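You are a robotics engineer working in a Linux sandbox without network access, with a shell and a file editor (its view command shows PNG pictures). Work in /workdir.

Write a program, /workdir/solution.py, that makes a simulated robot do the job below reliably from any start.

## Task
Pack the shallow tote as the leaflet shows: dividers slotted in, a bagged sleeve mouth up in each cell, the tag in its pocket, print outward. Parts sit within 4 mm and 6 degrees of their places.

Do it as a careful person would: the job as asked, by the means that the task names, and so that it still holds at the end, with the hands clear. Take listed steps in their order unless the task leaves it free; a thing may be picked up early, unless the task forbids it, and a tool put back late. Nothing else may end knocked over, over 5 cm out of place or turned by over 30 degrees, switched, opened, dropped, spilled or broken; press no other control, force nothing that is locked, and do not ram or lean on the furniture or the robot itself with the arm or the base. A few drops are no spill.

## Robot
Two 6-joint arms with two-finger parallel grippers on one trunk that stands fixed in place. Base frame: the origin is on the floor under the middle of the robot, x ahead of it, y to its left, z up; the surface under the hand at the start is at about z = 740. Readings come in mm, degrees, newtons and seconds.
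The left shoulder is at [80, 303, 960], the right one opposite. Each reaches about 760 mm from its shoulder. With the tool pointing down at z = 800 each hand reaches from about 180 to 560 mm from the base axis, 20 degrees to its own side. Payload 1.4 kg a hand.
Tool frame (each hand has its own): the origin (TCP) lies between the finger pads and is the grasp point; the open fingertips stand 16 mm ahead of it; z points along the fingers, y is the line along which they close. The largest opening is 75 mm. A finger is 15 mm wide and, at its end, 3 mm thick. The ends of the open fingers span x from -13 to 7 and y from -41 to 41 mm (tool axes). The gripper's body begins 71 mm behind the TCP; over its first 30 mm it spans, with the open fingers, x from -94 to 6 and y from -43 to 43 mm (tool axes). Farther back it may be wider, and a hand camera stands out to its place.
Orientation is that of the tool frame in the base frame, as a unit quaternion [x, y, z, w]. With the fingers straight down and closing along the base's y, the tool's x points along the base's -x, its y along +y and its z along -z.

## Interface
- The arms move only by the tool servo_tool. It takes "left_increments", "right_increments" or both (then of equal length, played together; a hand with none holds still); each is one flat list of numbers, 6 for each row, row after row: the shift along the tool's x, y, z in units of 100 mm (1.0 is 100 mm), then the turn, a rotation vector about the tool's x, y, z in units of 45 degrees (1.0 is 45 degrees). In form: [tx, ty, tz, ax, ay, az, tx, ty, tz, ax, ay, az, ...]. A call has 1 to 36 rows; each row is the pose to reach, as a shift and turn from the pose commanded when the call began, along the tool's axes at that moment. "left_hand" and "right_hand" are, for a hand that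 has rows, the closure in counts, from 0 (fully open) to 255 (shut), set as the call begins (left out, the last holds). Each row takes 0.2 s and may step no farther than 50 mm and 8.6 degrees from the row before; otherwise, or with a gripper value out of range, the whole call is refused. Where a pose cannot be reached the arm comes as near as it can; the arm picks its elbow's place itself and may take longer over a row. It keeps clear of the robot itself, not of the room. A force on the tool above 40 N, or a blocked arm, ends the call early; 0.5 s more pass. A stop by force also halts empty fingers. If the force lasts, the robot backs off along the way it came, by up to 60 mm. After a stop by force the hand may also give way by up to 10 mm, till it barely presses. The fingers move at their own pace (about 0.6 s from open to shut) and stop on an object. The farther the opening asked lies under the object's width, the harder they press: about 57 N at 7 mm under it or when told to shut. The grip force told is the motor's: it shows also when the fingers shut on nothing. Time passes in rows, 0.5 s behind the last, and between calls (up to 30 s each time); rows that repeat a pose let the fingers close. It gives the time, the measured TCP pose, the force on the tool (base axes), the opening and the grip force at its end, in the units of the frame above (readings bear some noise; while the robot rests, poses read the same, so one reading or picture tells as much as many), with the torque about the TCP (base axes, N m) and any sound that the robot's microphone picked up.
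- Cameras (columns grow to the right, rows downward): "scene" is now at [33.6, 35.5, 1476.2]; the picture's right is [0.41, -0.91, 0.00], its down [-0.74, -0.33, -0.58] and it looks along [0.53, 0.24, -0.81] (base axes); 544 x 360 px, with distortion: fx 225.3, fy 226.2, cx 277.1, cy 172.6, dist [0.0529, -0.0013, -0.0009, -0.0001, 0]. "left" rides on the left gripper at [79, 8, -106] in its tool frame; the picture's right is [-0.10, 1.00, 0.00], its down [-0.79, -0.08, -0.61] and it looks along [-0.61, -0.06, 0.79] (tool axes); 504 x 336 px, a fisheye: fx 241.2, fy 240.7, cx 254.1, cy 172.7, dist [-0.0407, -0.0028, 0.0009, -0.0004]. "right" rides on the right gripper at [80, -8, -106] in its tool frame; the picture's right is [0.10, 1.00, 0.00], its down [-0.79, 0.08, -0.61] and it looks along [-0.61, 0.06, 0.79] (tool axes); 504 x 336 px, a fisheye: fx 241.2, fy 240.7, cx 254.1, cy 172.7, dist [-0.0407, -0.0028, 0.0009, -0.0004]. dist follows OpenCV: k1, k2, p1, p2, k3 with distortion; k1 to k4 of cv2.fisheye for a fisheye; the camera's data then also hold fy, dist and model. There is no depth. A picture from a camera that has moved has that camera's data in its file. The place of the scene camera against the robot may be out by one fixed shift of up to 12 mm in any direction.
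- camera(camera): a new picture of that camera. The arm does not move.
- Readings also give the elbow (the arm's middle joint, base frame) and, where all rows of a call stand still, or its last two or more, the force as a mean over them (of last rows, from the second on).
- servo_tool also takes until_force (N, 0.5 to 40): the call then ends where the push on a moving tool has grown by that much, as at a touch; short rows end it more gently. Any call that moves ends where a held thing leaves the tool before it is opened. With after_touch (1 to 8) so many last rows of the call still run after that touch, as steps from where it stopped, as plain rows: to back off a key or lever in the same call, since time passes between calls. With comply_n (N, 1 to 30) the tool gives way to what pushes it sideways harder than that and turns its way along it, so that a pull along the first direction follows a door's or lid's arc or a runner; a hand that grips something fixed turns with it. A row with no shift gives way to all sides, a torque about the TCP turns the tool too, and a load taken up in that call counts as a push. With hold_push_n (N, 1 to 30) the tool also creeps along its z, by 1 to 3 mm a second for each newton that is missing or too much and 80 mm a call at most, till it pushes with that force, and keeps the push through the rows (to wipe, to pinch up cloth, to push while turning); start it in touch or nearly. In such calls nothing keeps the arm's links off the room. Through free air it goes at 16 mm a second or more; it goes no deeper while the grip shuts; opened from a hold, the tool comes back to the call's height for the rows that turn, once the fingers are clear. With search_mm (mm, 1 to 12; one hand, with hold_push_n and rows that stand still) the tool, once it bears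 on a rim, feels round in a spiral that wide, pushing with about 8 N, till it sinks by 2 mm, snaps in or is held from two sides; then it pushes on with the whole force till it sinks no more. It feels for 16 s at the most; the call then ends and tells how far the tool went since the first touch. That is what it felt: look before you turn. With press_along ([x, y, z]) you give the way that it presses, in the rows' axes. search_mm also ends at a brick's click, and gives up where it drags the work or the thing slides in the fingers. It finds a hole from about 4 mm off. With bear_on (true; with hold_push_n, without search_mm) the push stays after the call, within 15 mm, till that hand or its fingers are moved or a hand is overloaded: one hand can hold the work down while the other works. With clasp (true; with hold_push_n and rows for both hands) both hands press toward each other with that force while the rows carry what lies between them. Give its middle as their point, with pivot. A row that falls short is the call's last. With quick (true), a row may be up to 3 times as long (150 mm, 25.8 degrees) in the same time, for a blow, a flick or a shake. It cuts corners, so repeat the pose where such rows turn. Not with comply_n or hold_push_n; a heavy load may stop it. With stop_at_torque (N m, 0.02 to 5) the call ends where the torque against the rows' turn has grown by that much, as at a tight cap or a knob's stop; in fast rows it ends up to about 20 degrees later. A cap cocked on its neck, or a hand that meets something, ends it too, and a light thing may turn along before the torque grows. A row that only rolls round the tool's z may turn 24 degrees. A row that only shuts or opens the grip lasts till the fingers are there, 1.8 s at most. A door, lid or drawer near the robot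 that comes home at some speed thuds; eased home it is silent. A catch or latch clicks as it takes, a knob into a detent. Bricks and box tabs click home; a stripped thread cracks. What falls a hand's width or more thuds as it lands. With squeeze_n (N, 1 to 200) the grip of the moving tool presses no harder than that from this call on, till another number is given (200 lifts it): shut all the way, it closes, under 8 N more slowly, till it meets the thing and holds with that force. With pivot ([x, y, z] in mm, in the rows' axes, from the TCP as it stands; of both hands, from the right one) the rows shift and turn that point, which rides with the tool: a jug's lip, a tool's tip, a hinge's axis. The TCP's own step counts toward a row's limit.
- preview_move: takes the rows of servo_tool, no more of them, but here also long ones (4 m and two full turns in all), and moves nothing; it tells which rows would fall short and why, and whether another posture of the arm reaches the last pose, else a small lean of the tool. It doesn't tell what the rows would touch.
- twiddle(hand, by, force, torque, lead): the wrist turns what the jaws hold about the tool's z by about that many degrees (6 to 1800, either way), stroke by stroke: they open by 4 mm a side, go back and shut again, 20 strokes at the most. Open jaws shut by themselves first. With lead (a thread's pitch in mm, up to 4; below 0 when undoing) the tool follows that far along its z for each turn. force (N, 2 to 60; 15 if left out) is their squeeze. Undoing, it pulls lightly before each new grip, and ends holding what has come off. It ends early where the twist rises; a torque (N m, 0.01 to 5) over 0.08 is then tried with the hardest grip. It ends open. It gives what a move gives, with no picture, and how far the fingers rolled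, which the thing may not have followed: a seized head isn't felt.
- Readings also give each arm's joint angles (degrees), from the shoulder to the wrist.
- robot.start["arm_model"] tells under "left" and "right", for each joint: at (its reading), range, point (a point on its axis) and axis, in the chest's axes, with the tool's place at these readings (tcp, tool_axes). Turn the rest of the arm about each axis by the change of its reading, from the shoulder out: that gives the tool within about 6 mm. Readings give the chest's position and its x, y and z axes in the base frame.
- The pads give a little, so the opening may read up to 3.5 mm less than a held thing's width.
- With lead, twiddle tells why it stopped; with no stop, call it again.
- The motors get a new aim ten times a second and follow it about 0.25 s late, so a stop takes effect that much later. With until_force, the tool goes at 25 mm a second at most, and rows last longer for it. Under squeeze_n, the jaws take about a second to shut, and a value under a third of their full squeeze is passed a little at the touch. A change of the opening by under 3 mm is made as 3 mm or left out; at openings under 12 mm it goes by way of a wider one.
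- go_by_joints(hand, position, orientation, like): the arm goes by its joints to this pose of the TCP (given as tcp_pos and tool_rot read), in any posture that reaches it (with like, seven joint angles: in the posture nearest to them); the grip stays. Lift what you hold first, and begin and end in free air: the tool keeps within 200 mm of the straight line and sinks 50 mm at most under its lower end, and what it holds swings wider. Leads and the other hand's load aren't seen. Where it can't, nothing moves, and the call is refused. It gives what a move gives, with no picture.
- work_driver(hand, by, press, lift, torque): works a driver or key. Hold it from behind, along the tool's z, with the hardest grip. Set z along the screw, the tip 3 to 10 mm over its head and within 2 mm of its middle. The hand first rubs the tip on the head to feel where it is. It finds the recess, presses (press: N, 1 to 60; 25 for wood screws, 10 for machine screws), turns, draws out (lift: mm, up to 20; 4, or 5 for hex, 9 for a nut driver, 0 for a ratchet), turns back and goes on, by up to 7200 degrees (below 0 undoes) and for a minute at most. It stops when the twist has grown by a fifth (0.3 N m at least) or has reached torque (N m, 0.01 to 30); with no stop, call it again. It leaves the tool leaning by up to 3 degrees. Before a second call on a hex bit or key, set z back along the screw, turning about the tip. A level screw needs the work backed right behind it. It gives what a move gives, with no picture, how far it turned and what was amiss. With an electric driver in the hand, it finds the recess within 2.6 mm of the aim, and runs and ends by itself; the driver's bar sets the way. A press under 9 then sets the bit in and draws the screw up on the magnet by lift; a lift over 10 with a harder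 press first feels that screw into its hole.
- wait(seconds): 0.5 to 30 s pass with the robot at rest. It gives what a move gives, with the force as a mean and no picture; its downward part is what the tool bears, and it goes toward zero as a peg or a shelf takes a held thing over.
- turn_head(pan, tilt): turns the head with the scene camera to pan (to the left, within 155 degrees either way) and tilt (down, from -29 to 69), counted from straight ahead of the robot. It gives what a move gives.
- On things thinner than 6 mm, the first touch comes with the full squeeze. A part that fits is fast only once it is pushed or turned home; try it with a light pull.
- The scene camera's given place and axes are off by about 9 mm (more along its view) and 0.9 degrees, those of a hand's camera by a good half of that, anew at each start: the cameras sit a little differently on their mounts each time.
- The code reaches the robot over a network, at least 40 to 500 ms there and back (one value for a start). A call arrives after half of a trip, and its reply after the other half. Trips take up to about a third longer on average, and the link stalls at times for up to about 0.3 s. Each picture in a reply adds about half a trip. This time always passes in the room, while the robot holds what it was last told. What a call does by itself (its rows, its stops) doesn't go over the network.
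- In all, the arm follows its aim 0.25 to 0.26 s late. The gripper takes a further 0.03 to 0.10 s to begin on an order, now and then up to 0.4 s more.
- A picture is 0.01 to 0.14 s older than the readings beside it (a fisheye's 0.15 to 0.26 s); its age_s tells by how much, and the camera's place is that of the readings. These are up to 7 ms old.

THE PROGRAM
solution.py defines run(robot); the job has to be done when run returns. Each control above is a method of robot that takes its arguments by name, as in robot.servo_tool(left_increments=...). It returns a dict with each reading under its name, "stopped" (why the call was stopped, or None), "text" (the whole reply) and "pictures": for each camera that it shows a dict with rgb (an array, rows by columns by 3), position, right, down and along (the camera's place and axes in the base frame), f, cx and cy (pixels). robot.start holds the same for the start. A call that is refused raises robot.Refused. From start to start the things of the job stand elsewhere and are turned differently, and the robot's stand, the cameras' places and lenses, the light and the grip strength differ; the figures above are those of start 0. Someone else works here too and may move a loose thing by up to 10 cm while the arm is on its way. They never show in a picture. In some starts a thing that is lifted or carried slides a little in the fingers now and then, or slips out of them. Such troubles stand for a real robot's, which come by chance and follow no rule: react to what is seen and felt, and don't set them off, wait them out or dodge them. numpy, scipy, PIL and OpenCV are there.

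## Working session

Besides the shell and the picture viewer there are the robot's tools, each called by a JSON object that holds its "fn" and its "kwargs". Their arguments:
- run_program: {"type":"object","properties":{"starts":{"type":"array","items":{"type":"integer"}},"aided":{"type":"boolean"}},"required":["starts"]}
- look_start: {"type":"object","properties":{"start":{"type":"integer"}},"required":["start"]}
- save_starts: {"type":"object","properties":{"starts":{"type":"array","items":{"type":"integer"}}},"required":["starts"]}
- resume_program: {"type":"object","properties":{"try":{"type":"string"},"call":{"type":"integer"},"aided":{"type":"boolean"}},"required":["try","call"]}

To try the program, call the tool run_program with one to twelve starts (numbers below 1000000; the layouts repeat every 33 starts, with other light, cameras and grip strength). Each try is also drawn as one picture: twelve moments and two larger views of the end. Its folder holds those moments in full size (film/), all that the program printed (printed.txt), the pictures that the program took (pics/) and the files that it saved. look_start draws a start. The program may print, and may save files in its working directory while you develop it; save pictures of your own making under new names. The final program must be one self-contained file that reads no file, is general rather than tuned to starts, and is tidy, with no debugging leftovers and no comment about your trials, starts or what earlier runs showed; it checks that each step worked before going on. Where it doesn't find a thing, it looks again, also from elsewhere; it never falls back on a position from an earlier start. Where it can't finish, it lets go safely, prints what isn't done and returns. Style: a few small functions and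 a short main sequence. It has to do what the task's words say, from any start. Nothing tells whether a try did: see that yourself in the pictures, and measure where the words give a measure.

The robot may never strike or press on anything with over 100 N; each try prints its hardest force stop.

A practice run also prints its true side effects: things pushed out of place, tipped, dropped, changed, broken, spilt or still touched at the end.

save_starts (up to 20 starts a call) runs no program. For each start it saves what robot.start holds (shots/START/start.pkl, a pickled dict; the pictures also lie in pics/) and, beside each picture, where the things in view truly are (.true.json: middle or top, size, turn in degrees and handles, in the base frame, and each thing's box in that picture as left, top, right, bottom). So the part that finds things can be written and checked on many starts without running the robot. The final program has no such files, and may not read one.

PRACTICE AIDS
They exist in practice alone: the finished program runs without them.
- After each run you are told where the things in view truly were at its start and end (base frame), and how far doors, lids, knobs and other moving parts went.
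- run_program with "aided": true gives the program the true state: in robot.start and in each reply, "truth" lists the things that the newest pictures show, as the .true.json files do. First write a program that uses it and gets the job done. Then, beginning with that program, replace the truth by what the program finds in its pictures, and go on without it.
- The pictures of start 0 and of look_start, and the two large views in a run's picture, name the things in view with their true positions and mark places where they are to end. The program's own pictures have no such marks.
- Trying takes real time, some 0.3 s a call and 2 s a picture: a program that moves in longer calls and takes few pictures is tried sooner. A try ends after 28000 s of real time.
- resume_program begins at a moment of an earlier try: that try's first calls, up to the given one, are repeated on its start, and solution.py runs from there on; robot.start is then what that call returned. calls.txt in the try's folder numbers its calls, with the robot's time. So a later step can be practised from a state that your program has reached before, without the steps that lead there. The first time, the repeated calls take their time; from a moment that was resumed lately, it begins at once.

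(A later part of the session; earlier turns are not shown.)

```bash
cd /workdir; cat src/g_survey.py src/h_plan.py
```

```text
# ---------------------------------------------------------------- looking round

HEAD_POSES = ((8., 56.), (24., 52.), (-10., 52.))


def calibrate(bench):
    """Finds how each hand's camera sits, from the fingers in its picture."""
    for hand, arm in bench.arms.items():
        bench.belief.observe(Shot(hand, bench.robot.start['pictures'][hand]), hand, finger_model(arm.opening))


def look_across(bench, hand, pose, keep_clear_of=(), angles=(30., 40., 50.), distances=(300., 360., 420., 480.)):
    """Takes a hand's camera to where it sees a frame's origin from near by and about along its y. Tells if it could."""
    heading, angle, distance = grid(np.arange(0., 360., 10.), angles, distances).T
    sight = downward(heading, angle)[:, :3, Z]
    eyes = pose[:3, 3] - distance[:, None] * sight
    tools = shift(*eyes.T) @ downward(heading, angle - 18.) @ shift(*-bench.belief.mount[hand][:3, 3])
    others = np.array([bench.arms[OTHER[hand]].tool, *keep_clear_of])
    usable = (room(hand, tools) > 15.) & (norm(eyes[:, :2], axis=1) > 200.) & (eyes[:, X] > 100.)
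    usable &= arms_gap(hand, tools[:, None], others).min(1) > 30.
    for index in np.argsort(-(abs(sight @ pose[:3, Y]) + .2) / distance):
        if usable[index] and arms_gap(hand, route(hand, bench.arms[hand].tool, tools[index]), others[0]).min() > 25.:
            bench.travel(hand, tools[index])
            return True
    return False


def look_down_on(bench, point):
    """A picture of a point in the tote, taken from above by the nearer hand."""
    hand = min(HANDS, key=lambda hand: norm(point - arm_base(hand)))
    bench.travel(OTHER[hand], rest_pose(OTHER[hand]))
    if not look_across(bench, hand, shift(*point) @ turn(X, 90.), (), (10., 20., 30., 40.), (235., 270., 320., 400.)):
        raise Trouble('the tote is too far off to look into')
    shot = bench.look(hand)
    bench.find('tote', [shot])
    return shot


def best_guess(bench, shot, name, model, guesses, sigma=(12., 12., 3.)):
    """Takes the guess at a thing's place from which the most of its outline is found. Tells if it held."""
    def trial(guess):
        belief = copy.deepcopy(bench.belief)
        belief.reset(name, guess, sigma)
        return belief

    def found(guess):
        fit = trial(guess).fit(shot, name, model)
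        return fit.found * fit.even_share

    best = trial(max(guesses, key=found)) if len(guesses) else None
    if best and best.observe(shot, name, model._replace(least_share=.8 * model.least_share), 1.):
        bench.belief.mean, bench.belief.cov = best.mean, best.cov
        return True
    return False


def find_tote(bench, shot):
    """Finds the tote afresh. Of its two turns, the one nearer to its last is taken."""
    guesses = tote_guesses(shot, bench.belief.camera(shot))
    flips = [180. * (abs(wrap(guess[2] - bench.belief['tote'][2])) > 90.) for guess in guesses]
    return best_guess(bench, shot, 'tote', TOTE_MODEL, [guess + [0., 0., flip] for guess, flip in zip(guesses, flips)])


def find_stand(bench, shot):
    """Finds the stand by the yellow divider or, once that is out, round its last place."""
    search = partial(best_guess, bench, shot, 'stand', stand_model(bench.in_stand))
    if any(part is LONG for part in bench.in_stand):
        return search(stand_guesses(shot, bench.belief.camera(shot)))
    steps, last = np.arange(-105., 106., 30.), bench.belief['stand']
    return search([last]) or search(last + grid(steps, steps, [-10., 0., 10.])) or not bench.in_stand


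def find_pocket(bench, overview):
    """Turns the tote's frame so that the pocket is toward -y, looking along the long walls until that is plain."""
    evidence = pocket_evidence(overview, bench.belief.relative(overview, 'tote')[0])
    views = [(hand, bench.tote @ shift(0., y, 25.) @ turn(Z, 90.)) for hand in HANDS for y in (-140., 140.)]
    for hand, wall in sorted(views, key=lambda view: norm(view[1][:3, 3] - arm_base(view[0]))):
        if look_across(bench, hand, wall):
            shot = bench.look(hand)
            if bench.see(shot, 'tote'):
                evidence += pocket_evidence(shot, bench.belief.relative(shot, 'tote')[0])
                if abs(evidence) > 4.5:
                    break
    if abs(evidence) < 1.:
        raise Trouble("the tote's pocket was not seen")
    if evidence < 0:
        bench.belief.mean[bench.belief.index['tote']] += [0., 0., 180.]


def open_table(bench, shot):
    """The clear part of a picture, less the tote and the stand."""
    stand = apply(bench.belief.pose('stand'), box_points([*-STAND_HALF - 5., 0.], [*STAND_HALF + 5., 48.]))
    tote = apply(bench.tote, box_points([*-TOTE_HALF, 0.], [*TOTE_HALF, RIM]))
    return shot.without([apply(inv(bench.belief.camera(shot)), points) for points in (stand, tote)])


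def outline(half, count=2):
    """Points round a level rectangle."""
    steps = np.linspace(-1., 1., count)
    return np.vstack([grid(steps, [-1., 1.], [0.]), grid([-1., 1.], steps, [0.])]) * [*half, 0.]


def find_bounds(bench, shot):
    """Finds the corners of the free part of the table."""
    edge = partial(table_edge, shot, bench.belief.camera(shot))
    tote = apply(bench.tote, outline(TOTE_HALF))
    things = np.vstack([tote, apply(bench.belief.pose('stand'), outline(STAND_HALF))])
    low, high = things.min(0), things.max(0)
    front = edge(X, -1., low[X], (-350., 450.), low[X])
    back = max(*tote[:, X], leaflet_front(shot, bench.belief.camera(shot), open_table(bench, shot), bench.belief['tote']) - 25.)
    depth = front + 30., front + 400.
    right, left = edge(Y, -1., low[Y] - 60., depth, low[Y] - 450.), edge(Y, 1., high[Y] + 60., depth, high[Y] + 450.)
    bench.bounds = np.array([[front, right], [back, left]])


def find_sleeves(bench, shot):
    """Lists the likeliest spots of the sleeves that are still on the table."""
    def likelihood(spot):
        near_known = any(norm(spot[:2] - pose[:2, 3]) < 130. for pose in bench.loose + [bench.part])
        return spot[2] * (1. + 2. * near_known) / (1. + sum(norm(spot[:2] - missed) < 25. for missed in bench.missed))

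    def standing(spot):
        return next((pose for pose in bench.sighted[::-1] if norm(spot[:2] - pose[:2, 3]) < 25.), upright_sleeve(spot))

    (front, right), (_, left) = bench.bounds
    spots = [spot for spot in sleeve_spots(shot, bench.belief.camera(shot), open_table(bench, shot), bench.belief['tote'])
             if spot[X] > front and right + 10. < spot[Y] < left - 10.
             and min(norm(spot[:2] - arm_base(hand)[:2]) for hand in HANDS) < 710.]
    off_table = bench.tracked is SLEEVE and (bench.holder is not None or bench.stray is not None)
    count = sum(step.part is SLEEVE for step in bench.todo) - off_table
    bench.loose = [standing(spot) for spot in sorted(spots, key=likelihood, reverse=True)[:count]]


def find_stray(bench):
    """Looks whether the part that has gone from a hand stands in the tote."""
    part, lost = bench.tracked, bench.part
    if gap_to(bench.tote, TOTE_HALF, lost[None, :3, 3])[0] < 60.:
        shot = look_down_on(bench, np.r_[lost[:2, 3], TABLE + SLEEVE_HEIGHT])
        seats = [step.seat @ shift(y=y) for step in bench.todo if step.part is part for y in (0., -12., 12.)]
        bench.track(part, 'tote', np.eye(4), [1.] * 6)
        if best_guess(bench, shot, 'part', part.models[0], untwist(np.array(seats)), [6., 6., 2., 2., 2., .5]):
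            bench.stray = inv(bench.tote) @ bench.part


def survey(bench):
    """Finds the things on the table with the head's camera, turning it if they are not found."""
    for hand in HANDS:
        bench.travel(hand, rest_pose(hand))
    for pan, tilt in HEAD_POSES:
        bench.robot.turn_head(pan=pan, tilt=tilt)
        shot = bench.look('scene')
        if find_tote(bench, shot) and find_stand(bench, shot):
            if bench.bounds is None:
                bench.sleeves_hand = 'left' if bench.belief['stand'][Y] < bench.belief['tote'][Y] else 'right'
                find_pocket(bench, shot)
                find_bounds(bench, shot)
            return find_sleeves(bench, shot)
    raise Trouble('the tote and the stand were not both found')


# ---------------------------------------------------------------- choosing how to take and to place a part

Way = namedtuple('Way', 'hand grasp seat merit')
Pick = namedtuple('Pick', 'hand grasp opening sleeve pose merit')
ENOUGH_ROOM, AMPLE_ROOM = 12., 24.
FLAT_OPENING, WALL_OPENING, SLEEVE_OPENINGS = 24., 32., (70., 63., 57.)
YAWS = np.arange(0., 360., 15.)


def loose_grip(part):
    """An opening that just frees a part."""
    return part.size[Y] + 10.


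def room_over(hand, tools, height=70.):
    """The room to reach a pose and to rise from it."""
    return np.minimum(room(hand, tools), room(hand, shift(z=height) @ tools))


def flat_source(bench, part):
    """The thing in which a flat part waits, and its pose there."""
    return ('stand', part.clip) if bench.stray is None or part is not bench.todo[0].part else ('tote', bench.stray)


def ways(bench, ahead=0):
    """The ways to do a coming step that keep the gripper clear of things, wherever the tote may stand."""
    part, seat = bench.todo[ahead]
    holding = bench.holder and ahead == 0
    seats, options = seat @ turn(Z, part.turns), np.array([bench.grasp]) if holding else part.grasps
    gaps = clearance(seats[:, None] @ options, loose_grip(part), tote_blocks(np.eye(4), bench.placed + bench.todo[:ahead]))
    found = []
    for hand in [bench.holder] if holding else HANDS:
        usable, merits = gaps > min(1.5, gaps.max() - 1.), 5. * np.minimum(gaps, 8.)
        if part is not SLEEVE and not holding:
            source, pose = flat_source(bench, part)
            picks = bench.belief.pose(source) @ pose @ options
            reach = room_over(hand, picks, 45.)
            usable &= (reach > ENOUGH_ROOM) & (clearance(picks, FLAT_OPENING, bench.stand_blocks(part)) > 2.)
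            merits += np.minimum(reach, 40.)
        found += [Way(hand, options[j], seats[i], merits[i, j]) for i, j in np.argwhere(usable)]
    return found


def ranked_ways(bench):
    """The ways to do the next step with the tote where it is, the best first."""
    rated = [(room_over(way.hand, bench.tote @ way.seat @ way.grasp), way) for way in ways(bench)]
    rated.sort(key=lambda pair: -min(pair[0], 50.) - pair[1].merit)
    usable = [way for reach, way in rated if reach > (0. if bench.holder else ENOUGH_ROOM)]
    if not usable:
        raise Trouble(f"the {bench.todo[0].part.name}'s seat is out of reach")
    return usable


def sleeve_pick(bench, hand, grasp, sleeve):
    """How best to reach a sleeve with this grasp, or None."""
    poses = sleeve @ turn(Z, YAWS)
    reach = room_over(hand, poses @ grasp, 60.)
    poses, reach = poses[reach > ENOUGH_ROOM], reach[reach > ENOUGH_ROOM]
    for opening in SLEEVE_OPENINGS if len(poses) else ():
        tools, blocks = poses @ grasp, bench.blocks(without=sleeve)
        gap, roll = clearance(tools, opening, blocks), abs(inverse(hand, tools)[0][:, -1])
        unseen = hidden(blocks, sleeve[:3, 3], apply(shift(z=40.) @ tools, [HAND_CAMERA])[:, 0])
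        merit = np.minimum(reach, 40.) + 3. * np.minimum(gap, 15.) - .1 * roll - 25. * unseen + opening - 70.
        merit[gap < 2.5] = -np.inf
        if merit.max() > -np.inf:
            return Pick(hand, grasp, opening, sleeve, poses[merit.argmax()], merit.max())


def next_sleeves(bench):
    """The sleeve that is astray in the tote, or else those on the table, the farthest from the sleeves' hand first."""
    base = arm_base(bench.sleeves_hand)
    return [bench.tote @ bench.stray] if bench.stray is not None else sorted(bench.loose, key=lambda pose: -norm(pose[:3, 3] - base))


def direct_pick(bench):
    """A pick that ends in the next cell, or None."""
    options = list({(way.hand, way.grasp.tobytes()): way for way in ranked_ways(bench)}.values())
    for least_merit in (55., -np.inf):
        for sleeve in next_sleeves(bench):
            picks = [sleeve_pick(bench, way.hand, way.grasp, sleeve) for way in options]
            picks = [pick for pick in picks if pick and pick.merit > least_merit]
            if picks:
                return max(picks, key=lambda pick: pick.merit)


def table_picks(bench, sleeve):
    """The ways to take a sleeve that is only to be set down elsewhere on the table, the best first."""
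    picks = [sleeve_pick(bench, hand, grasp, sleeve) for hand in HANDS for grasp in TABLE_GRASPS]
    return sorted(filter(None, picks), key=lambda pick: -pick.merit + 60. * pick.grasp[Z, Z])


def hemmed_in(bench):
    """Whether a sleeve is to be taken from the table next, and the gripper can get at none."""
    wanted = bench.todo[0].part is SLEEVE and not bench.holder and bench.stray is None
    return wanted and bench.loose and not any(table_picks(bench, sleeve) for sleeve in bench.loose)


def parking_place(bench, pick, totes):
    """How to set a picked sleeve down within easy reach, clear of the tote in all these poses; or None."""
    spots = grid(*map(np.arange, bench.bounds[0] + 55., bench.bounds[1] - [20., 55.], (15., 15.)))
    awkward = np.maximum(abs(norm(spots - arm_base(bench.sleeves_hand)[:2], axis=1) - 380.) - 120., 0.)
    others = np.array([pose[:2, 3] for pose in bench.loose if pose is not pick.sleeve] + [[0., 0.]])
    free = np.minimum(norm(spots[:, None] - others, axis=-1).min(1) - 30., np.minimum(
        gap_to(totes, TOTE_HALF, spots).min(0), gap_to(bench.belief.pose('stand'), STAND_HALF, spots)))
    merit = 8. * np.minimum(free, 80.) - 10. * awkward - norm(spots - pick.pose[:2, 3], axis=1)
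    for index in np.argsort(-merit):
        place = awkward[index] < 70. and free[index] > 45. and sleeve_pick(bench, pick.hand, pick.grasp, upright_sleeve(spots[index]))
        if place:
            return place


# ---------------------------------------------------------------- choosing where to drag the tote

Drag = namedtuple('Drag', 'hand grip totes whole_path')
NEVER = 1e4
WALL_GRIPS = np.vstack([shift(x, y, 52.) @ turn(Z, 90. * (abs(x) > 140.)) @ grasps([0.], 0., (0., 12., 24.)) for x, y in np.vstack([
    grid([-104., 104.], [-94., 94.]), grid([-34.5, 34.5], [94.]), grid([-144., 144.], [-44., 44.])])])


def gap_to(poses, half, spots):
    """Level distances of spots from a rectangle in each of these poses."""
    beyond = abs(apply(inv(poses), np.c_[spots[:, :2], np.zeros(len(spots))])[..., :2]) - half
    return norm(np.maximum(beyond, 0.), axis=-1) + np.minimum(beyond.max(-1), 0.)


def standing_room(bench, totes):
    """How far the tote is from the table's front and right edge, from its back and left edge, and from the stand."""
    corners = apply(totes, outline(TOTE_HALF))[..., :2]
    stand = gap_to(totes, TOTE_HALF, apply(bench.belief.pose('stand'), outline(STAND_HALF, 12))).min(-1, keepdims=True)
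    return np.concatenate([corners.min(-2) - bench.bounds[0], bench.bounds[1] + [8., 0.] - corners.max(-2), stand - 22.], -1)


def in_reach(bench, ahead, totes, margin):
    """Whether a coming step can be done with the tote in each of these poses."""
    choosing_sleeve = bench.todo[ahead].part is SLEEVE and not (bench.holder and ahead == 0)
    reached = np.zeros(len(totes), bool)
    for way in ways(bench, ahead):
        if not choosing_sleeve or way.hand == bench.sleeves_hand:
            reached[~reached] = room_over(way.hand, totes[~reached] @ (way.seat @ way.grasp)) > margin
    return reached


def sleeves_in_the_way(bench, totes):
    """For each pose of the tote, which of the loose sleeves it comes too near."""
    spots = np.array(bench.loose).reshape(-1, 4, 4)[:, :2, 3]
    return gap_to(totes, TOTE_HALF, spots) < np.minimum(gap_to(bench.tote, TOTE_HALF, spots) - 2., SLEEVE_RADIUS + 22.)


def best_drag(bench, path):
    """The hand and the grip on a wall that take the tote farthest along a path."""
    free_hands = [hand for hand in HANDS if hand != bench.holder]
    tools = path[:, None] @ WALL_GRIPS
    usable = (clearance(tools[0], WALL_OPENING, bench.blocks()) > 2.5) & (clearance(tools, WALL_OPENING, bench.stand_blocks()) > 2.5)
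    reach = np.minimum.accumulate([room_over(hand, tools, 50.) * usable for hand in free_hands], axis=1)
    length = (reach > ENOUGH_ROOM).sum(1)
    merit = 100. * length + np.clip(reach[:, -1], 0., 40.) + np.minimum(clearance(tools[0], WALL_OPENING, bench.blocks()), 10.)
    hand, grip = np.unravel_index(merit.argmax(), merit.shape)
    return Drag(free_hands[hand], WALL_GRIPS[grip], path[:length[hand, grip]], path)


def tote_ways(bench):
    """The poses that the tote can be dragged to, the effort for each, and the pose from which each is reached."""
    cells = grid(np.arange(-16, 17), np.arange(-20, 21), np.arange(-25, 26))
    totes = on_table(bench.belief['tote'] + cells * [15., 15., 7.5])
    passable = (standing_room(bench, totes) > np.minimum(standing_room(bench, bench.tote) - 2., [-25., 0., 0., 0., 0.])).all(1)
    cells, totes = cells[passable], totes[passable]
    tolls = [25. if table_picks(bench, sleeve) and not bench.holder else NEVER for sleeve in bench.loose]
    toll = sleeves_in_the_way(bench, totes) @ np.array(tolls)
    a, b = cKDTree(cells).query_pairs(1.8, output_type='ndarray').T
    links = coo_matrix((17. * norm(cells[a] - cells[b], axis=1) + np.maximum(toll[a], toll[b]), (a, b)), (len(cells),) * 2)
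    return totes, *dijkstra(links, False, norm(cells, axis=1).argmin(), True)


def plan_drag(bench):
    """A drag toward the place where the most of the next steps can be done for the least work."""
    totes, effort, previous = tote_ways(bench)
    worth, alive = np.zeros(len(totes)), (effort < NEVER) & (standing_room(bench, totes) > 0.).all(1)
    if hemmed_in(bench):
        alive &= gap_to(totes, TOTE_HALF, np.array(bench.loose)[:, :2, 3]).max(1) > 80.
    for ahead in range(len(bench.todo)):
        alive[alive] = in_reach(bench, ahead, totes[alive], AMPLE_ROOM)
        worth += 60. * alive
    goals = np.flatnonzero(worth)
    for goal in goals[np.argsort((effort - worth - 200. * alive)[goals])][:60]:
        path = [goal]
        while previous[path[0]] >= 0:
            path.insert(0, previous[path[0]])
        drag = best_drag(bench, totes[path])
        if len(drag.totes) > min(len(path) - 1, 3):
            return drag
    raise Trouble('the tote cannot be brought within reach')
```

```bash
cd /workdir; cat src/i_job.py
```

```text
# ---------------------------------------------------------------- watching a part

SEATED_SLEEVE, SEATED_FLAT = [3., 3., .5, .2, .2, .01], [1.5, 1., 2., 1., 1., .5]


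def watch(bench, cameras):
    """Sees the tote and then the part with each of these cameras, of which the last has the best view. Tells if it did."""
    shots = [bench.look(camera) for camera in cameras]
    bench.find('tote', shots)
    if bench.holder:
        bench.belief.loosen('part', SLIDE)
    return any([bench.see(shot, 'part', shot is shots[-1]) for shot in shots[::-1]])


def misplacement(bench, pose):
    """How far the two ends of the part lie from where they would in this pose in the tote, along its axes."""
    ends = np.outer([-.5, .5], [0. if bench.tracked is SLEEVE else bench.tracked.size[X], 0., 0.])
    return abs(apply(inv(bench.tote @ pose) @ bench.part, ends) - ends).max(0)


def settle(bench, pose, tolerance, lift=0.):
    """Brings the held part to this pose in the tote, coming down anew by lift, until the hand's camera sees it there."""
    for _ in range(4):
        bench.find('tote', [bench.look(bench.holder)])
        if (misplacement(bench, pose) < tolerance).all():
            break
        bench.carry([shift(z=lift) @ pose, pose] if lift else [pose], learn=.8 if lift else .5)


def check_seated(bench, seat, cameras):
    """Makes sure that the part that was let go sits in its seat."""
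    part = bench.tracked
    bench.track(part, 'tote', seat, SEATED_SLEEVE if part is SLEEVE else SEATED_FLAT)
    if not watch(bench, cameras):
        raise Trouble(f'the {part.name} is not seen in its seat')
    bench.busy, miss = False, misplacement(bench, seat)
    if norm(miss) > 2.8 if part is SLEEVE else (miss > [6., 3.5, 4.]).any():
        bench.stray = inv(bench.tote) @ bench.part
        raise Trouble(f'the {part.name} is not in the middle of its seat')


# ---------------------------------------------------------------- the dividers and the tag

def take_flat(bench, hand, part, grasp):
    arm, (source, pose) = bench.arms[hand], flat_source(bench, part)
    arm.set_opening(FLAT_OPENING)
    bench.travel(hand, shift(z=45.) @ bench.belief.pose(source) @ pose @ grasp)
    bench.find(source, [bench.look(hand)])
    standing = bench.belief.pose(source) @ pose
    arm.move([shift(z=28.) @ standing @ grasp])
    arm.reach(standing @ grasp, 2.5)
    bench.close_on(hand, part, standing, grasp)
    bench.in_stand = [other for other in bench.in_stand if other is not part]
    arm.rise(40.)


def slot_in(bench, seat):
    """Sets one end of the divider against its wall, lowers the other end and slides the divider home."""
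    length, _, height = bench.tracked.size
    end = np.sign(bench.grasp[X, 3])
    corner = shift(end * length / 2, 0., -height)

    def entering(along, above_floor, rise):
        return seat @ corner @ shift(end * along, 0., above_floor) @ turn(Y, end * np.degrees(rise / length)) @ inv(corner)

    above_rim, below_rim = RIM - FLOOR + 5., RIM - FLOOR - 5.
    bench.carry([entering(-6., above_rim, 16.)])
    settle(bench, entering(-6., above_rim, 16.), [2.5, 2., 3.])
    bench.carry([entering(-6., below_rim, 16.), entering(4., below_rim, 16.), entering(4., below_rim, 0.)], 4., learn=0.)
    settle(bench, entering(0., below_rim, 0.), [10., 1.6, 10.])
    bench.carry([entering(1., below_rim - 12., 0.), entering(0., -4., 0.)], 5., learn=0.)


def slide_into_pocket(bench, seat):
    """Sets the tag's foot against the tote's rim and slides it down the wall."""
    bench.carry([shift(0., -6., RIM - 5.) @ seat])
    settle(bench, shift(0., -6., RIM - 5.) @ seat, [1.5, 2., 3.])
    bench.carry([shift(0., -6., RIM - 14.) @ seat, shift(0., 2.5, RIM - 14.) @ seat, shift(0., 2., RIM - 26.) @ seat], 4., learn=0.)
    bench.carry([shift(z=-4.) @ seat], 5., learn=0.)


def insert_flat(bench, seat):
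    """Puts the held divider or tag in its seat, with the other cameras looking on, and lets go of it there."""
    hand, part, over_seat = bench.holder, bench.tracked, shift(z=RIM + 16.) @ seat
    bench.travel(hand, bench.tote @ over_seat @ bench.grasp)
    bench.find('tote', [bench.look(hand)])
    helped = look_across(bench, OTHER[hand], bench.tote @ shift(z=15.) @ seat, [bench.tote @ seat @ bench.grasp])
    cameras = [hand, 'scene'] + [OTHER[hand]] * helped
    for _ in range(3):
        watch(bench, cameras)
        (slide_into_pocket if part is TAG else slot_in)(bench, seat)
        watch(bench, cameras)
        if (misplacement(bench, seat) < [8., 4.5, 8.]).all():
            bench.release(55.)
            return check_seated(bench, seat, cameras[::2] if helped else cameras)
        bench.carry([shift(z=30.) @ inv(bench.tote) @ bench.part, over_seat], learn=0.)
    raise Trouble(f'the {part.name} does not go into its seat')


def place_flat(bench):
    if not bench.holder:
        way = ranked_ways(bench)[0]
        take_flat(bench, way.hand, bench.todo[0].part, way.grasp)
    insert_flat(bench, ranked_ways(bench)[0].seat)


# ---------------------------------------------------------------- the sleeves

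def sight_sleeve(bench, shot, pick):
    """The pose to pick a sleeve at, as seen in a picture from near by."""
    if not bench.see(shot, 'part'):
        bench.missed.append(pick.pose[:2, 3])
        bench.busy, bench.stray = bench.stray is not None, None
        raise Trouble('a sleeve is not where it was')
    standing = shift(*(bench.part - pick.pose)[:3, 3]) @ pick.pose
    bench.sighted.append(upright_sleeve(standing[:2, 3]))
    if bench.stray is not None:
        bench.stray = inv(bench.tote) @ standing
    if clearance(standing @ pick.grasp, pick.opening, bench.blocks()) < 1.:
        raise Trouble('there is no room for the fingers round a sleeve')
    return standing


def take_sleeve(bench, pick):
    arm = bench.arms[pick.hand]
    arm.set_opening(pick.opening)
    bench.travel(pick.hand, shift(z=60.) @ pick.pose @ pick.grasp)
    shot = bench.look(pick.hand)
    if gap_to(bench.tote, TOTE_HALF, pick.pose[None, :3, 3])[0] < 90.:
        bench.see(shot, 'tote', lenient=False)
    bench.loose = [pose for pose in bench.loose if pose is not pick.sleeve]
    bench.track(SLEEVE, None, pick.pose, [8., 8., 1.5, .5, .5, .01])
    standing = sight_sleeve(bench, shot, pick)
    arm.reach(shift(z=22.) @ standing @ pick.grasp, 5.)
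    if not hidden(bench.blocks(), apply(arm.tool, HAND_CAMERA), apply(standing, outline([15., 15.]))).all():
        standing = sight_sleeve(bench, bench.look(pick.hand), pick)
    arm.reach(standing @ pick.grasp, 2.5)
    bench.close_on(pick.hand, SLEEVE, standing, pick.grasp)


def park_sleeve(bench, sleeves, totes):
    """Moves one of these sleeves to a free place within easy reach."""
    for sleeve in sleeves:
        for pick in table_picks(bench, sleeve):
            place = parking_place(bench, pick, totes)
            if place:
                take_sleeve(bench, pick)
                return set_down(bench, place)
    raise Trouble('no sleeve can be moved to a better place')


def set_down(bench, place):
    hand, standing = bench.holder, place.pose @ bench.grasp
    bench.travel(hand, shift(z=30.) @ standing)
    bench.arms[hand].move([shift(z=4.) @ standing, shift(z=-3.) @ standing], learn=0.)
    bench.release(45.)
    bench.loose.append(place.sleeve)
    bench.busy = False


def set_in_cell(bench, seat):
    """Sets the held sleeve on the middle of its cell's floor and lets go of it there."""
    hand, on_floor = bench.holder, shift(z=-1.) @ seat
    bench.travel(hand, bench.tote @ shift(z=RIM + 8.) @ seat @ bench.grasp)
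    watch(bench, [hand])
    bench.carry([shift(z=RIM - 8.) @ seat, shift(z=7.) @ seat], learn=.8)
    watch(bench, [hand])
    bench.carry([shift(z=9.) @ seat, on_floor], learn=.8)
    settle(bench, on_floor, [1.1, 1.1, 1.7], lift=10.)
    bench.release(55.)
    check_seated(bench, seat, [hand])


def place_sleeve(bench):
    if not bench.holder and not direct_pick(bench):
        park_sleeve(bench, next_sleeves(bench), bench.tote[None])
    if not bench.holder:
        pick = direct_pick(bench)
        if not pick:
            raise Trouble('no sleeve is within reach')
        take_sleeve(bench, pick)
    set_in_cell(bench, ranked_ways(bench)[0].seat)


def check_sleeves(bench, tolerance):
    """Looks at the sleeves in the tote from above, and makes one that has shifted the next step."""
    steps = [step for step in bench.placed if step.part is SLEEVE]
    for x in sorted({step.seat[X, 3] for step in steps}):
        shot = look_down_on(bench, apply(bench.tote, [x, 0., FLOOR + SLEEVE_HEIGHT]))
        for step in (step for step in steps if step.seat[X, 3] == x):
            bench.placed = [other for other in bench.placed if other is not step]
            bench.track(SLEEVE, 'tote', step.seat, SEATED_SLEEVE)
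            if bench.see(shot, 'part') and norm(misplacement(bench, step.seat)) > tolerance:
                bench.stray = inv(bench.tote) @ bench.part
                return bench.todo.insert(0, step)
            bench.placed.append(step)


# ---------------------------------------------------------------- the tote

def drag_tote(bench, drag):
    arm = bench.arms[drag.hand]
    arm.set_opening(WALL_OPENING)
    bench.travel(drag.hand, shift(z=50.) @ bench.tote @ drag.grip)
    bench.find('tote', [bench.look(drag.hand)])
    arm.move([shift(z=30.) @ bench.tote @ drag.grip])
    arm.reach(bench.tote @ drag.grip, 3.5)
    arm.grip("tote's rim", 12.)
    try:
        arm.move(drag.totes[1:] @ drag.grip, 16., learn=0.)
    finally:
        tote = arm.tool @ inv(drag.grip)
        bench.belief.reset('tote', [*tote[:2, 3], angle_of(*tote[:2, X])], [4., 4., 2.])
        arm.set_opening(WALL_OPENING)
    arm.rise(50.)
    bench.find('tote', [bench.look(drag.hand)])


def bring_within_reach(bench):
    """Drags the tote, after clearing its way, until the next step can be done."""
    for count in range(10):
        if in_reach(bench, 0, bench.tote[None], ENOUGH_ROOM)[0] and not hemmed_in(bench):
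            return
        if count == 0 and bench.placed:
            survey(bench)
        drag = plan_drag(bench)
        in_the_way = [sleeve for sleeve, hit in zip(bench.loose, sleeves_in_the_way(bench, drag.whole_path).any(0)) if hit]
        if in_the_way:
            park_sleeve(bench, in_the_way, drag.whole_path)
        else:
            drag_tote(bench, drag)
    raise Trouble('the tote cannot be brought within reach')


# ---------------------------------------------------------------- the job

def recover(bench):
    """Looks for a part that has gone missing, and at the whole table afresh."""
    if bench.holder and not bench.arms[bench.holder].gripping:
        bench.belief.track(None, bench.part, [1.] * 6)
        bench.holder = None
    survey(bench)
    if bench.busy and not bench.holder:
        find_stray(bench)
        bench.busy = False
        survey(bench)


def next_step(bench):
    """Puts the next part in its place. The sleeves are checked before and after the tag goes in."""
    if bench.todo:
        bring_within_reach(bench)
    if not bench.holder and all(step.part is TAG for step in bench.todo):
        check_sleeves(bench, 2.7 if bench.todo else 3.6)
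    if bench.todo:
        bring_within_reach(bench)
        (place_sleeve if bench.todo[0].part is SLEEVE else place_flat)(bench)
        bench.placed.append(bench.todo.pop(0))
        return True


def persist(bench, action):
    """Does something, starting over from what is seen whenever it goes wrong."""
    for attempt in range(8):
        try:
            for hand in HANDS:
                bench.belief.loosen((hand, 'offset'), [.25 * attempt] * 6)
            if attempt:
                recover(bench)
            return action(bench)
        except Trouble as trouble:
            reason = trouble
    raise reason


def let_go(bench):
    """Lowers what a hand still holds until it touches, opens the hand, and takes both arms away."""
    if bench.holder:
        arm = bench.arms[bench.holder]
        with suppress(Trouble):
            lowered = shift(z=TABLE + bench.tracked.size[Z] - bench.part[Z, 3]) @ arm.aim
            arm.servo(straight(arm.aim, lowered, SLOW), until_force=10.)
        with suppress(Trouble):
            bench.release(60.)
    for hand in HANDS:
        with suppress(Trouble):
            bench.travel(hand, rest_pose(hand))


def run(robot):
    bench = Bench(robot)
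    calibrate(bench)
    try:
        persist(bench, survey)
        for _ in range(len(STEPS) + 10):
            if not persist(bench, next_step):
                break
    except Trouble as trouble:
        print(f'Stopped: {trouble}.')
    let_go(bench)
    if bench.todo:
        print('Not in place:', ', '.join(step.part.name for step in bench.todo))
```

```bash
cd /workdir; cat dev/log.py; cat dev/ed.py; ls runs | tail -20; sed -n 100,135p runs/021_start34/calls.txt | cut -c1-220
```

```text
import pickle as _pk, time as _tm, sys as _sys
np.set_printoptions(precision=2, suppress=True, linewidth=220, formatter=dict(float=lambda v: '%g' % (round(v, 2) + 0.)))
_logf = open('log.txt', 'w')
_N = dict(shot=0, fit=0, calls=0, t0=_tm.time(), clock=0.)
def log(*a):
    print('[%d t%.0f]' % (_N['calls'], _N['clock']), *a, file=_logf, flush=True)
class _Proxy:
    def __init__(s, robot): s._r = robot; s.start = robot.start; s.Refused = robot.Refused; s.truth = robot.start.get('truth')
    def __getattr__(s, name):
        f = getattr(s._r, name)
        def call(**k):
            _N['calls'] += 1
            r = f(**k)
            _N['clock'] = r.get('clock', _N['clock'])
            if name == 'camera':
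                _N['shot'] += 1; _N['last'] = r.get('truth')
                r['pictures'][k['camera']]['n'] = _N['calls']
                _pk.dump((k['camera'], r['pictures'][k['camera']], r.get('truth')), open('shot%03d.pkl' % _N['calls'], 'wb'))
            elif r.get('stopped') or 'hear' in r.get('text', '').lower() or 'sound' in r.get('text', '').lower():
                log('REPLY', name, r.get('stopped'), '|', r['text'][:30].replace('\n', ' '), {k: v for k, v in r.items() if 'sound' in k or 'hear' in k})
            return r
        return call
_fit_edges = fit_edges
def fit_edges(shot, model, pose, prior):
    fit = _fit_edges(shot, model, pose, prior)
    _N.setdefault('fits', []).append((fit, pose, prior, model))
    return fit
_observe = Belief.observe
def _obs(self, shot, name, model, *a, **k):
    _N['fits'] = []; cov = self.cov
    ok = _observe(self, shot, name, model, *a, **k)
    fs = _N['fits']; wide = len(fs) > 1 and (not ok or fs[1][0].found > 1.15 * fs[0][0].found + 4 or fs[0][0].share < model.least_share or fs[0][0].surprise > 3.8)
    fit, pose, prior, model = fs[int(wide)]
    n = shot.picture.get('n', 0); _N['fit'] += 1
    extra = self[name].round(1) if name in ('tote', 'stand') else ''
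    b = _N.get('bench')
    if name == 'part' and b:
        rel = inv(self.pose('tote')) @ self.pose('part'); part, seat = min([s for s in STEPS if s.part is b.tracked], key=lambda s: norm((s.seat - rel)[:2, 3]))
        seats = seat @ turn(Z, part.turns); e = untwist(inv(seats) @ rel); e = e[abs(e[:, 5]).argmin()]
        extra = 'seat %s' % e.round(1) if norm(e[:2]) < 40 else 'at %s' % self.pose('part')[:3, 3].round(1)
    tr = _N.get('last') or []
    if name == 'part' and b and tr:
        P = self.pose('part') @ shift(z=-b.tracked.size[Z] / 2); c = P[:3, 3]
        t = min(tr, key=lambda t: norm(t['centre'] - c) + 1e3 * (b.tracked.name.split()[0] not in t['name']))
        to = [q for q in tr if 'blue tote' in q['name']]
        d = c - t['centre']
        if to and not isinstance(extra, str): pass
        if to and extra.startswith('seat'):
            d = d - ((self.pose('tote') @ shift(0, -4, 30))[:3, 3] - to[0]['centre']); d = P[:3, :3].T @ d
        extra += ' err %s tilt %s/%.0f' % (d.round(0), t['tilt'], np.degrees(np.arccos(min(1, P[2, 2]))))
    log('f%d' % _N['fit'], shot.camera[0], name, ('ok' if ok else 'FAIL') + (' W(%d)' % fs[0][0].found if wide else ''), fit.found, '%.2f/%.2f' % (fit.share, fit.even_share), fit.offset.round(1), 'm%.1f' % np.sqrt(fit.offset @ inv(prior) @ fit.offset), extra)
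    final = pose @ twist(fit.offset)
    _pk.dump(dict(n=n, name=name, ok=ok, pose=pose, prior=prior, fit=tuple(fit), edges=model.edges(inv(final)[:3, 3]), clear=np.packbits(shot.clear > .5), camera=self.camera(shot),
                  joints=dict(self.joints), mean=self.mean.copy(), feature=model.feature.__name__, tote=self.pose('tote'), done=len(b.placed) if b else 0, held=bool(b and b.holder)), open('fit%03d.pkl' % _N['fit'], 'wb'))
    return ok
Belief.observe = _obs
_binit = Bench.__init__
def _bi(self, robot):
    _binit(self, robot); _N['bench'] = self
Bench.__init__ = _bi
def _traced(name):
    f = globals()[name]
    def g(*a, **k):
        log('==', name, 'step', len(_N['bench'].placed))
        try: return f(*a, **k)
        except Trouble as t:
            log('!!', name, t)
            if not getattr(t, 'told', 0): t.told = 1; print('t%.0f' % _N['clock'], 'step', len(_N['bench'].placed), name, t)
            raise
    globals()[name] = g
for _n in 'take_flat insert_flat slot_in slide_into_pocket take_sleeve set_in_cell drag_tote recover set_down plan_drag find_stray survey check_seated check_sleeves'.split():
    if _n in globals(): _traced(_n)
_follow = Arm.follow
def _fol(self, poses, learn=.5):
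    try:
        _follow(self, poses, learn)
    finally:
        e = self.tool[:3, 3] - poses[-1][:3, 3]
        log('mv', self.hand[0], len(poses), poses[-1][:3, 3].round(0), 'miss', e.round(1), untwist(inv(poses[-1]) @ self.tool)[3:].round(1), 'room %.0f' % room(self.hand, np.array(poses)).min(), 'w', self.opening, '' if learn else 'c')
Arm.follow = _fol
_grip = Arm.set_opening
def _gr(self, *a, **k):
    r = _grip(self, *a, **k); log('grip', self.hand, float(a[0]), self.opening); return r
Arm.set_opening = _gr
def _score(robot):
    if robot.truth is None: return
    tr = robot.camera(camera='scene')['truth']; g = lambda n: [t for t in tr if n in t['name']]
    to = g('blue tote')
    if not to: return
    T = on_table([*to[0]['centre'][:2], to[0]['yaw']]) @ shift(0, 4.); out = []
    for part, seat in STEPS:
        c = (T @ seat @ shift(z=-part.size[Z] / 2)); ts = g(part.name)
        t = min(ts, key=lambda t: norm(t['centre'] - c[:3, 3])) if ts else None
        out.append('%.1f%s' % (norm(t['centre'] - c[:3, 3]), '/%d' % t['tilt'] if t['tilt'] else '') if t else '?')
    print('errors', ' '.join(out))
_pe = pocket_evidence
def pocket_evidence(shot, pose):
    e = _pe(shot, pose); log('pocket', shot.camera, round(float(e), 1)); return e
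if 'run' in globals():
    _run = run
    def run(robot):
        try:
            _p = _Proxy(robot); _run(_p); _score(_p)
        finally:
            print('calls', _N['calls'], 'shots', _N['shot'], 'clock', _N['clock'], 'real %.0f' % (_tm.time() - _N['t0']))
def sub(f,*pairs):
    p=f if f.startswith('/') else '/workdir/src/'+f; s=open(p).read()
    for a,b in zip(pairs[::2],pairs[1::2]):
        assert a in s,(f,a); s=s.replace(a,b)
    open(p,'w').write(s)
def between(f,a,b,new):
    p=f if f.startswith('/') else '/workdir/src/'+f; s=open(p).read(); i=s.index(a); j=s.index(b,i+1) if b else len(s)
    open(p,'w').write(s[:i]+new+s[j:])
018_start9
019_start38
019_start43
019_start46
019_start52
019_start53
019_start55
019_start57
019_start64
020_start43
021_start34
021_start36
021_start37
021_start40
021_start41
021_start44
021_start45
021_start48
021_start49
021_start50
100 168.1 s camera
101 169.8 s servo_tool
102 169.9 s camera
103 171.2 s servo_tool
104 171.3 s camera
105 174.4 s servo_tool
106 174.5 s camera
107 178.0 s servo_tool
108 178.1 s camera
109 178.3 s camera
110 178.4 s camera
111 179.6 s servo_tool
112 182.0 s servo_tool
113 182.1 s camera
114 182.3 s camera
115 183.3 s servo_tool
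116 184.9 s servo_tool
117 185.8 s servo_tool
118 186.6 s servo_tool
119 187.4 s servo_tool
120 188.3 s servo_tool
121 189.1 s servo_tool
122 189.9 s servo_tool
123 190.7 s servo_tool
124 191.5 s servo_tool
125 197.8 s servo_tool
126 197.9 s camera
```

```bash
cd /workdir; tail -80 runs/021_start34/log.txt | cut -c1-260; cat runs/021_start34/printed.txt | tail -20 | cut -c1-300
```

```text
[97 t168] mv l 7 [357 112 982] miss [-2.6 0.3 -0.6] [0.5 -0.1 -0.1] room 30 w 75.0 
[100 t168] f110 r tote ok 105 1.00/1.00 [-0.1 0 0.1 0 0 0] m0.3 [344.6 29.5 263.3]
[100 t168] f111 r tote ok 87 0.82/0.80 [0.1 0.1 0 0 0 0] m0.6 [344.6 29.4 263.3]
[100 t168] f112 s tote ok 111 0.96/0.94 [-0.8 -0.2 -0.1 0 0 0] m1.1 [344.7 30 263.3]
[100 t168] f113 l tote ok 45 0.92/0.92 [1.1 1.9 1.8 0.3 -0.2 0] m1.2 [344.7 29.9 263.3]
[100 t168] f114 l tote ok 38 0.68/0.68 [0 -0.1 0.1 0 0 0] m0.5 [344.7 30 263.3]
[100 t168] f115 l part ok 83 0.60/0.36 [-1.3 0.7 -1.1 0.3 -0.2 0] m1.0 seat [-3.1 -1.1 71.5 -0.3 -0.3 0.3] err [-1 0 1] tilt 0/0
[100 t168] f116 s part FAIL 0 0.00/0.00 [0 0 0 0 0 0] m0.0 seat [-3.1 -1.1 71.5 -0.3 -0.3 0.3] err [-1 0 1] tilt 0/0
[100 t168] f117 s part FAIL 0 0.00/0.00 [0 0 0 0 0 0] m0.0 seat [-3.1 -1.1 71.5 -0.3 -0.3 0.3] err [-1 0 1] tilt 0/0
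[100 t168] f118 r part ok 49 1.00/1.00 [-0.6 0 0.3 -0.4 0 -0.1] m1.2 seat [-3.6 -1.1 71.8 -0.6 -0.2 0.2] err [-2 0 1] tilt 0/1
[100 t168] == slot_in step 3
[101 t170] mv r 2 [309 -35 845] miss [-1 -1 -1.6] [0.3 0 -0.1] room 63 w 3.1 
[102 t170] f119 r tote ok 109 1.00/1.00 [-1.2 -0.4 0.7 0 0.1 0.1] m0.8 [344.9 29.9 263.3]
[102 t170] f120 r tote ok 84 0.78/0.72 [0.1 -0.2 0 0 0 0] m0.9 [344.8 29.9 263.3]
[103 t171] mv r 1 [309 -35 845] miss [0 -0.7 -0.8] [0.1 0 -0.1] room 63 w 3.1 
[104 t171] f121 r tote ok 109 1.00/1.00 [-0.1 0.1 0.2 0 0 -0.1] m0.6 [344.8 29.9 263.2]
[104 t171] f122 r tote ok 87 0.81/0.78 [0.2 0.1 0 0 0 0] m0.8 [344.8 29.8 263.2]
[105 t174] mv r 10 [302 -35 830] miss [2.2 0.2 -1] [-0.3 -0.6 0.5] room 53 w 3.1 c
[106 t174] f123 r tote ok 103 1.00/1.00 [0.5 -0.6 0 -0.1 0 -0.1] m0.8 [344.8 29.8 263.2]
[106 t174] f124 r tote ok 83 0.80/0.78 [0.2 0.1 -0.1 0 0 0] m1.0 [344.8 29.8 263.2]
[107 t178] mv r 12 [306 -35 775] miss [1 0.5 4.3] [-0.2 -0.4 0] room 40 w 3.1 c
[110 t178] f125 r tote ok 74 1.00/1.00 [-1.3 0.4 0.2 0.1 0.2 -0.1] m1.1 [344.8 29.8 263.2]
[110 t178] f126 r tote ok 56 0.67/0.54 [0.2 0.1 0 0 0 0] m1.0 [344.7 29.8 263.2]
[110 t178] f127 s tote ok 89 0.95/0.94 [-0.2 -0.1 0 0 0 0] m0.3 [344.7 29.9 263.2]
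[110 t178] f128 l tote ok 61 1.00/1.00 [0.6 0.3 0.4 0.1 -0.1 -0.1] m0.8 [344.7 29.9 263.2]
[110 t178] f129 l tote ok 61 0.88/0.88 [-0.2 0 -0.1 0 0 0] m0.5 [344.7 29.9 263.2]
[110 t178] f130 l part ok 87 0.65/0.17 [0.5 -0.1 1 0.1 0.2 0] m0.8 seat [5 -0.1 2.2 0.3 0.1 0] err [2 0 2] tilt 0/0
[110 t178] f131 s part FAIL 0 0.00/0.00 [0 0 0 0 0 0] m0.0 seat [5 -0.1 2.2 0.3 0.1 0] err [2 0 2] tilt 0/0
[110 t178] f132 s part FAIL 0 0.00/0.00 [0 0 0 0 0 0] m0.0 seat [5 -0.1 2.2 0.3 0.1 0] err [2 0 2] tilt 0/0
[110 t178] f133 r part ok 24 0.83/0.83 [-0.3 -0.2 -0.2 -0.3 -0.1 0.1] m0.8 seat [4.7 -0.3 1.9 0 0 0] err [2 -1 2] tilt 0/0
[111 t180] grip right 14.0 14.0
[112 t182] mv r 7 [306 -36 833] miss [0.9 0.8 -0.3] [-0.1 -0.3 -0.1] room 41 w 14.0 c
[112 t182] == check_seated step 3
[114 t182] f134 r tote ok 99 1.00/1.00 [0.2 -0.6 0.3 -0.1 0 0.1] m0.7 [344.7 29.9 263.2]
[114 t182] f135 r tote ok 82 0.81/0.80 [0.2 0.1 -0.1 0 0 0] m0.9 [344.7 29.8 263.2]
[114 t182] f136 l tote ok 85 0.99/0.98 [0.8 0 0.3 0 -0.1 0] m1.0 [344.7 29.8 263.2]
[114 t182] f137 l tote ok 72 0.86/0.83 [-0.3 0 -0.1 0 0 0] m0.7 [344.7 29.8 263.2]
[114 t182] f138 l part ok 107 0.71/0.28 [1.7 -0.2 1.4 0.9 0 0.1] m1.6 seat [3.6 -1.8 0.1 1.5 0 0.1] err [0 -2 0] tilt 0/1
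[114 t182] f139 r part ok 67 0.99/0.99 [0.7 2.2 1.9 1.9 0 0] m2.8 seat [4.3 0.4 2.1 3.3 0.1 0.1] err [1 1 2] tilt 0/3
[114 t182] == take_sleeve step 4
[115 t183] grip left 70.0 70.0
[116 t185] mv l 14 [578 80 832] miss [-163 15.9 117.2] [23.3 -3.9 44.5] room 11 w 70.0 
[116 t185] !! take_sleeve the left arm stopped: row 5 (row 5: the arm would meet the other arm; short by 20.0 mm and 6.0 degrees)
[116 t185] == recover step 4
[116 t185] == survey step 4
[117 t186] mv r 26 [135 -580 990] miss [172 544.9 -155.6] [-6.2 8.6 -68.1] room 48 w 14.0 
[117 t186] !! survey the right arm stopped: row 1 (row 1: the arm would meet the other arm; short by 20.0 mm and 0.0 degrees)
[117 t186] !! recover the right arm stopped: row 1 (row 1: the arm would meet the other arm; short by 20.0 mm and 0.0 degrees)
[117 t186] == recover step 4
[117 t186] == survey step 4
[118 t187] mv r 25 [135 -580 990] miss [172 545 -155.6] [-6.2 8.6 -68.1] room 48 w 14.0 
[118 t187] !! survey the right arm stopped: row 1 (row 1: the arm would meet the other arm; short by 44.0 mm and 0.0 degrees)
[118 t187] !! recover the right arm stopped: row 1 (row 1: the arm would meet the other arm; short by 44.0 mm and 0.0 degrees)
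[118 t187] == recover step 4
[118 t187] == survey step 4
[119 t187] mv r 25 [135 -580 990] miss [172 545 -155.6] [-6.2 8.6 -68.1] room 48 w 14.0 
[119 t187] !! survey the right arm stopped: row 1 (row 1: the arm would meet the other arm; short by 44.0 mm and 0.0 degrees)
[119 t187] !! recover the right arm stopped: row 1 (row 1: the arm would meet the other arm; short by 44.0 mm and 0.0 degrees)
[119 t187] == recover step 4
[119 t187] == survey step 4
[120 t188] mv r 25 [135 -580 990] miss [172 545 -155.5] [-6.2 8.6 -68.1] room 48 w 14.0 
[120 t188] !! survey the right arm stopped: row 1 (row 1: the arm would meet the other arm; short by 43.0 mm and 0.0 degrees)
[120 t188] !! recover the right arm stopped: row 1 (row 1: the arm would meet the other arm; short by 43.0 mm and 0.0 degrees)
[120 t188] == recover step 4
[120 t188] == survey step 4
[121 t189] mv r 25 [135 -580 990] miss [172.1 545 -155.5] [-6.3 8.7 -68.1] room 48 w 14.0 
[121 t189] !! survey the right arm stopped: row 1 (row 1: the arm would meet the other arm; short by 44.0 mm and 0.0 degrees)
[121 t189] !! recover the right arm stopped: row 1 (row 1: the arm would meet the other arm; short by 44.0 mm and 0.0 degrees)
[121 t189] == recover step 4
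[121 t189] == survey step 4
[122 t190] mv r 25 [135 -580 990] miss [172.1 545.1 -155.4] [-6.3 8.7 -68.1] room 48 w 14.0 
[122 t190] !! survey the right arm stopped: row 1 (row 1: the arm would meet the other arm; short by 43.0 mm and 0.0 degrees)
[122 t190] !! recover the right arm stopped: row 1 (row 1: the arm would meet the other arm; short by 43.0 mm and 0.0 degrees)
[122 t190] == recover step 4
[122 t190] == survey step 4
[123 t191] mv r 25 [135 -580 990] miss [172.1 545.1 -155.4] [-6.3 8.7 -68.1] room 48 w 14.0 
[123 t191] !! survey the right arm stopped: row 1 (row 1: the arm would meet the other arm; short by 41.0 mm and 0.0 degrees)
[123 t191] !! recover the right arm stopped: row 1 (row 1: the arm would meet the other arm; short by 41.0 mm and 0.0 degrees)
[124 t192] mv r 25 [135 -580 990] miss [172.1 545.1 -155.4] [-6.3 8.7 -68.1] room 48 w 14.0 
[125 t198] mv l 25 [135 580 990] miss [3.3 -0.5 -1.2] [0.1 0 0.1] room 48 w 70.0 
t185 step 4 take_sleeve the left arm stopped: row 5 (row 5: the arm would meet the other arm; short by 20.0 mm and 6.0 degrees)
t186 step 4 survey the right arm stopped: row 1 (row 1: the arm would meet the other arm; short by 20.0 mm and 0.0 degrees)
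t187 step 4 survey the right arm stopped: row 1 (row 1: the arm would meet the other arm; short by 44.0 mm and 0.0 degrees)
t187 step 4 survey the right arm stopped: row 1 (row 1: the arm would meet the other arm; short by 44.0 mm and 0.0 degrees)
t188 step 4 survey the right arm stopped: row 1 (row 1: the arm would meet the other arm; short by 43.0 mm and 0.0 degrees)
t189 step 4 survey the right arm stopped: row 1 (row 1: the arm would meet the other arm; short by 44.0 mm and 0.0 degrees)
t190 step 4 survey the right arm stopped: row 1 (row 1: the arm would meet the other arm; short by 43.0 mm and 0.0 degrees)
t191 step 4 survey the right arm stopped: row 1 (row 1: the arm would meet the other arm; short by 41.0 mm and 0.0 degrees)
Stopped: the right arm stopped: row 1 (row 1: the arm would meet the other arm; short by 41.0 mm and 0.0 degrees).
Not in place: sleeve, sleeve, sleeve, sleeve, sleeve, sleeve, sleeve, sleeve, tag
errors 0.7 1.2 1.1 1.0 140.3 184.9 205.5 244.9 143.9 213.3 282.2 317.1 364.3
calls 126 shots 54 clock 197.8 real 209
```

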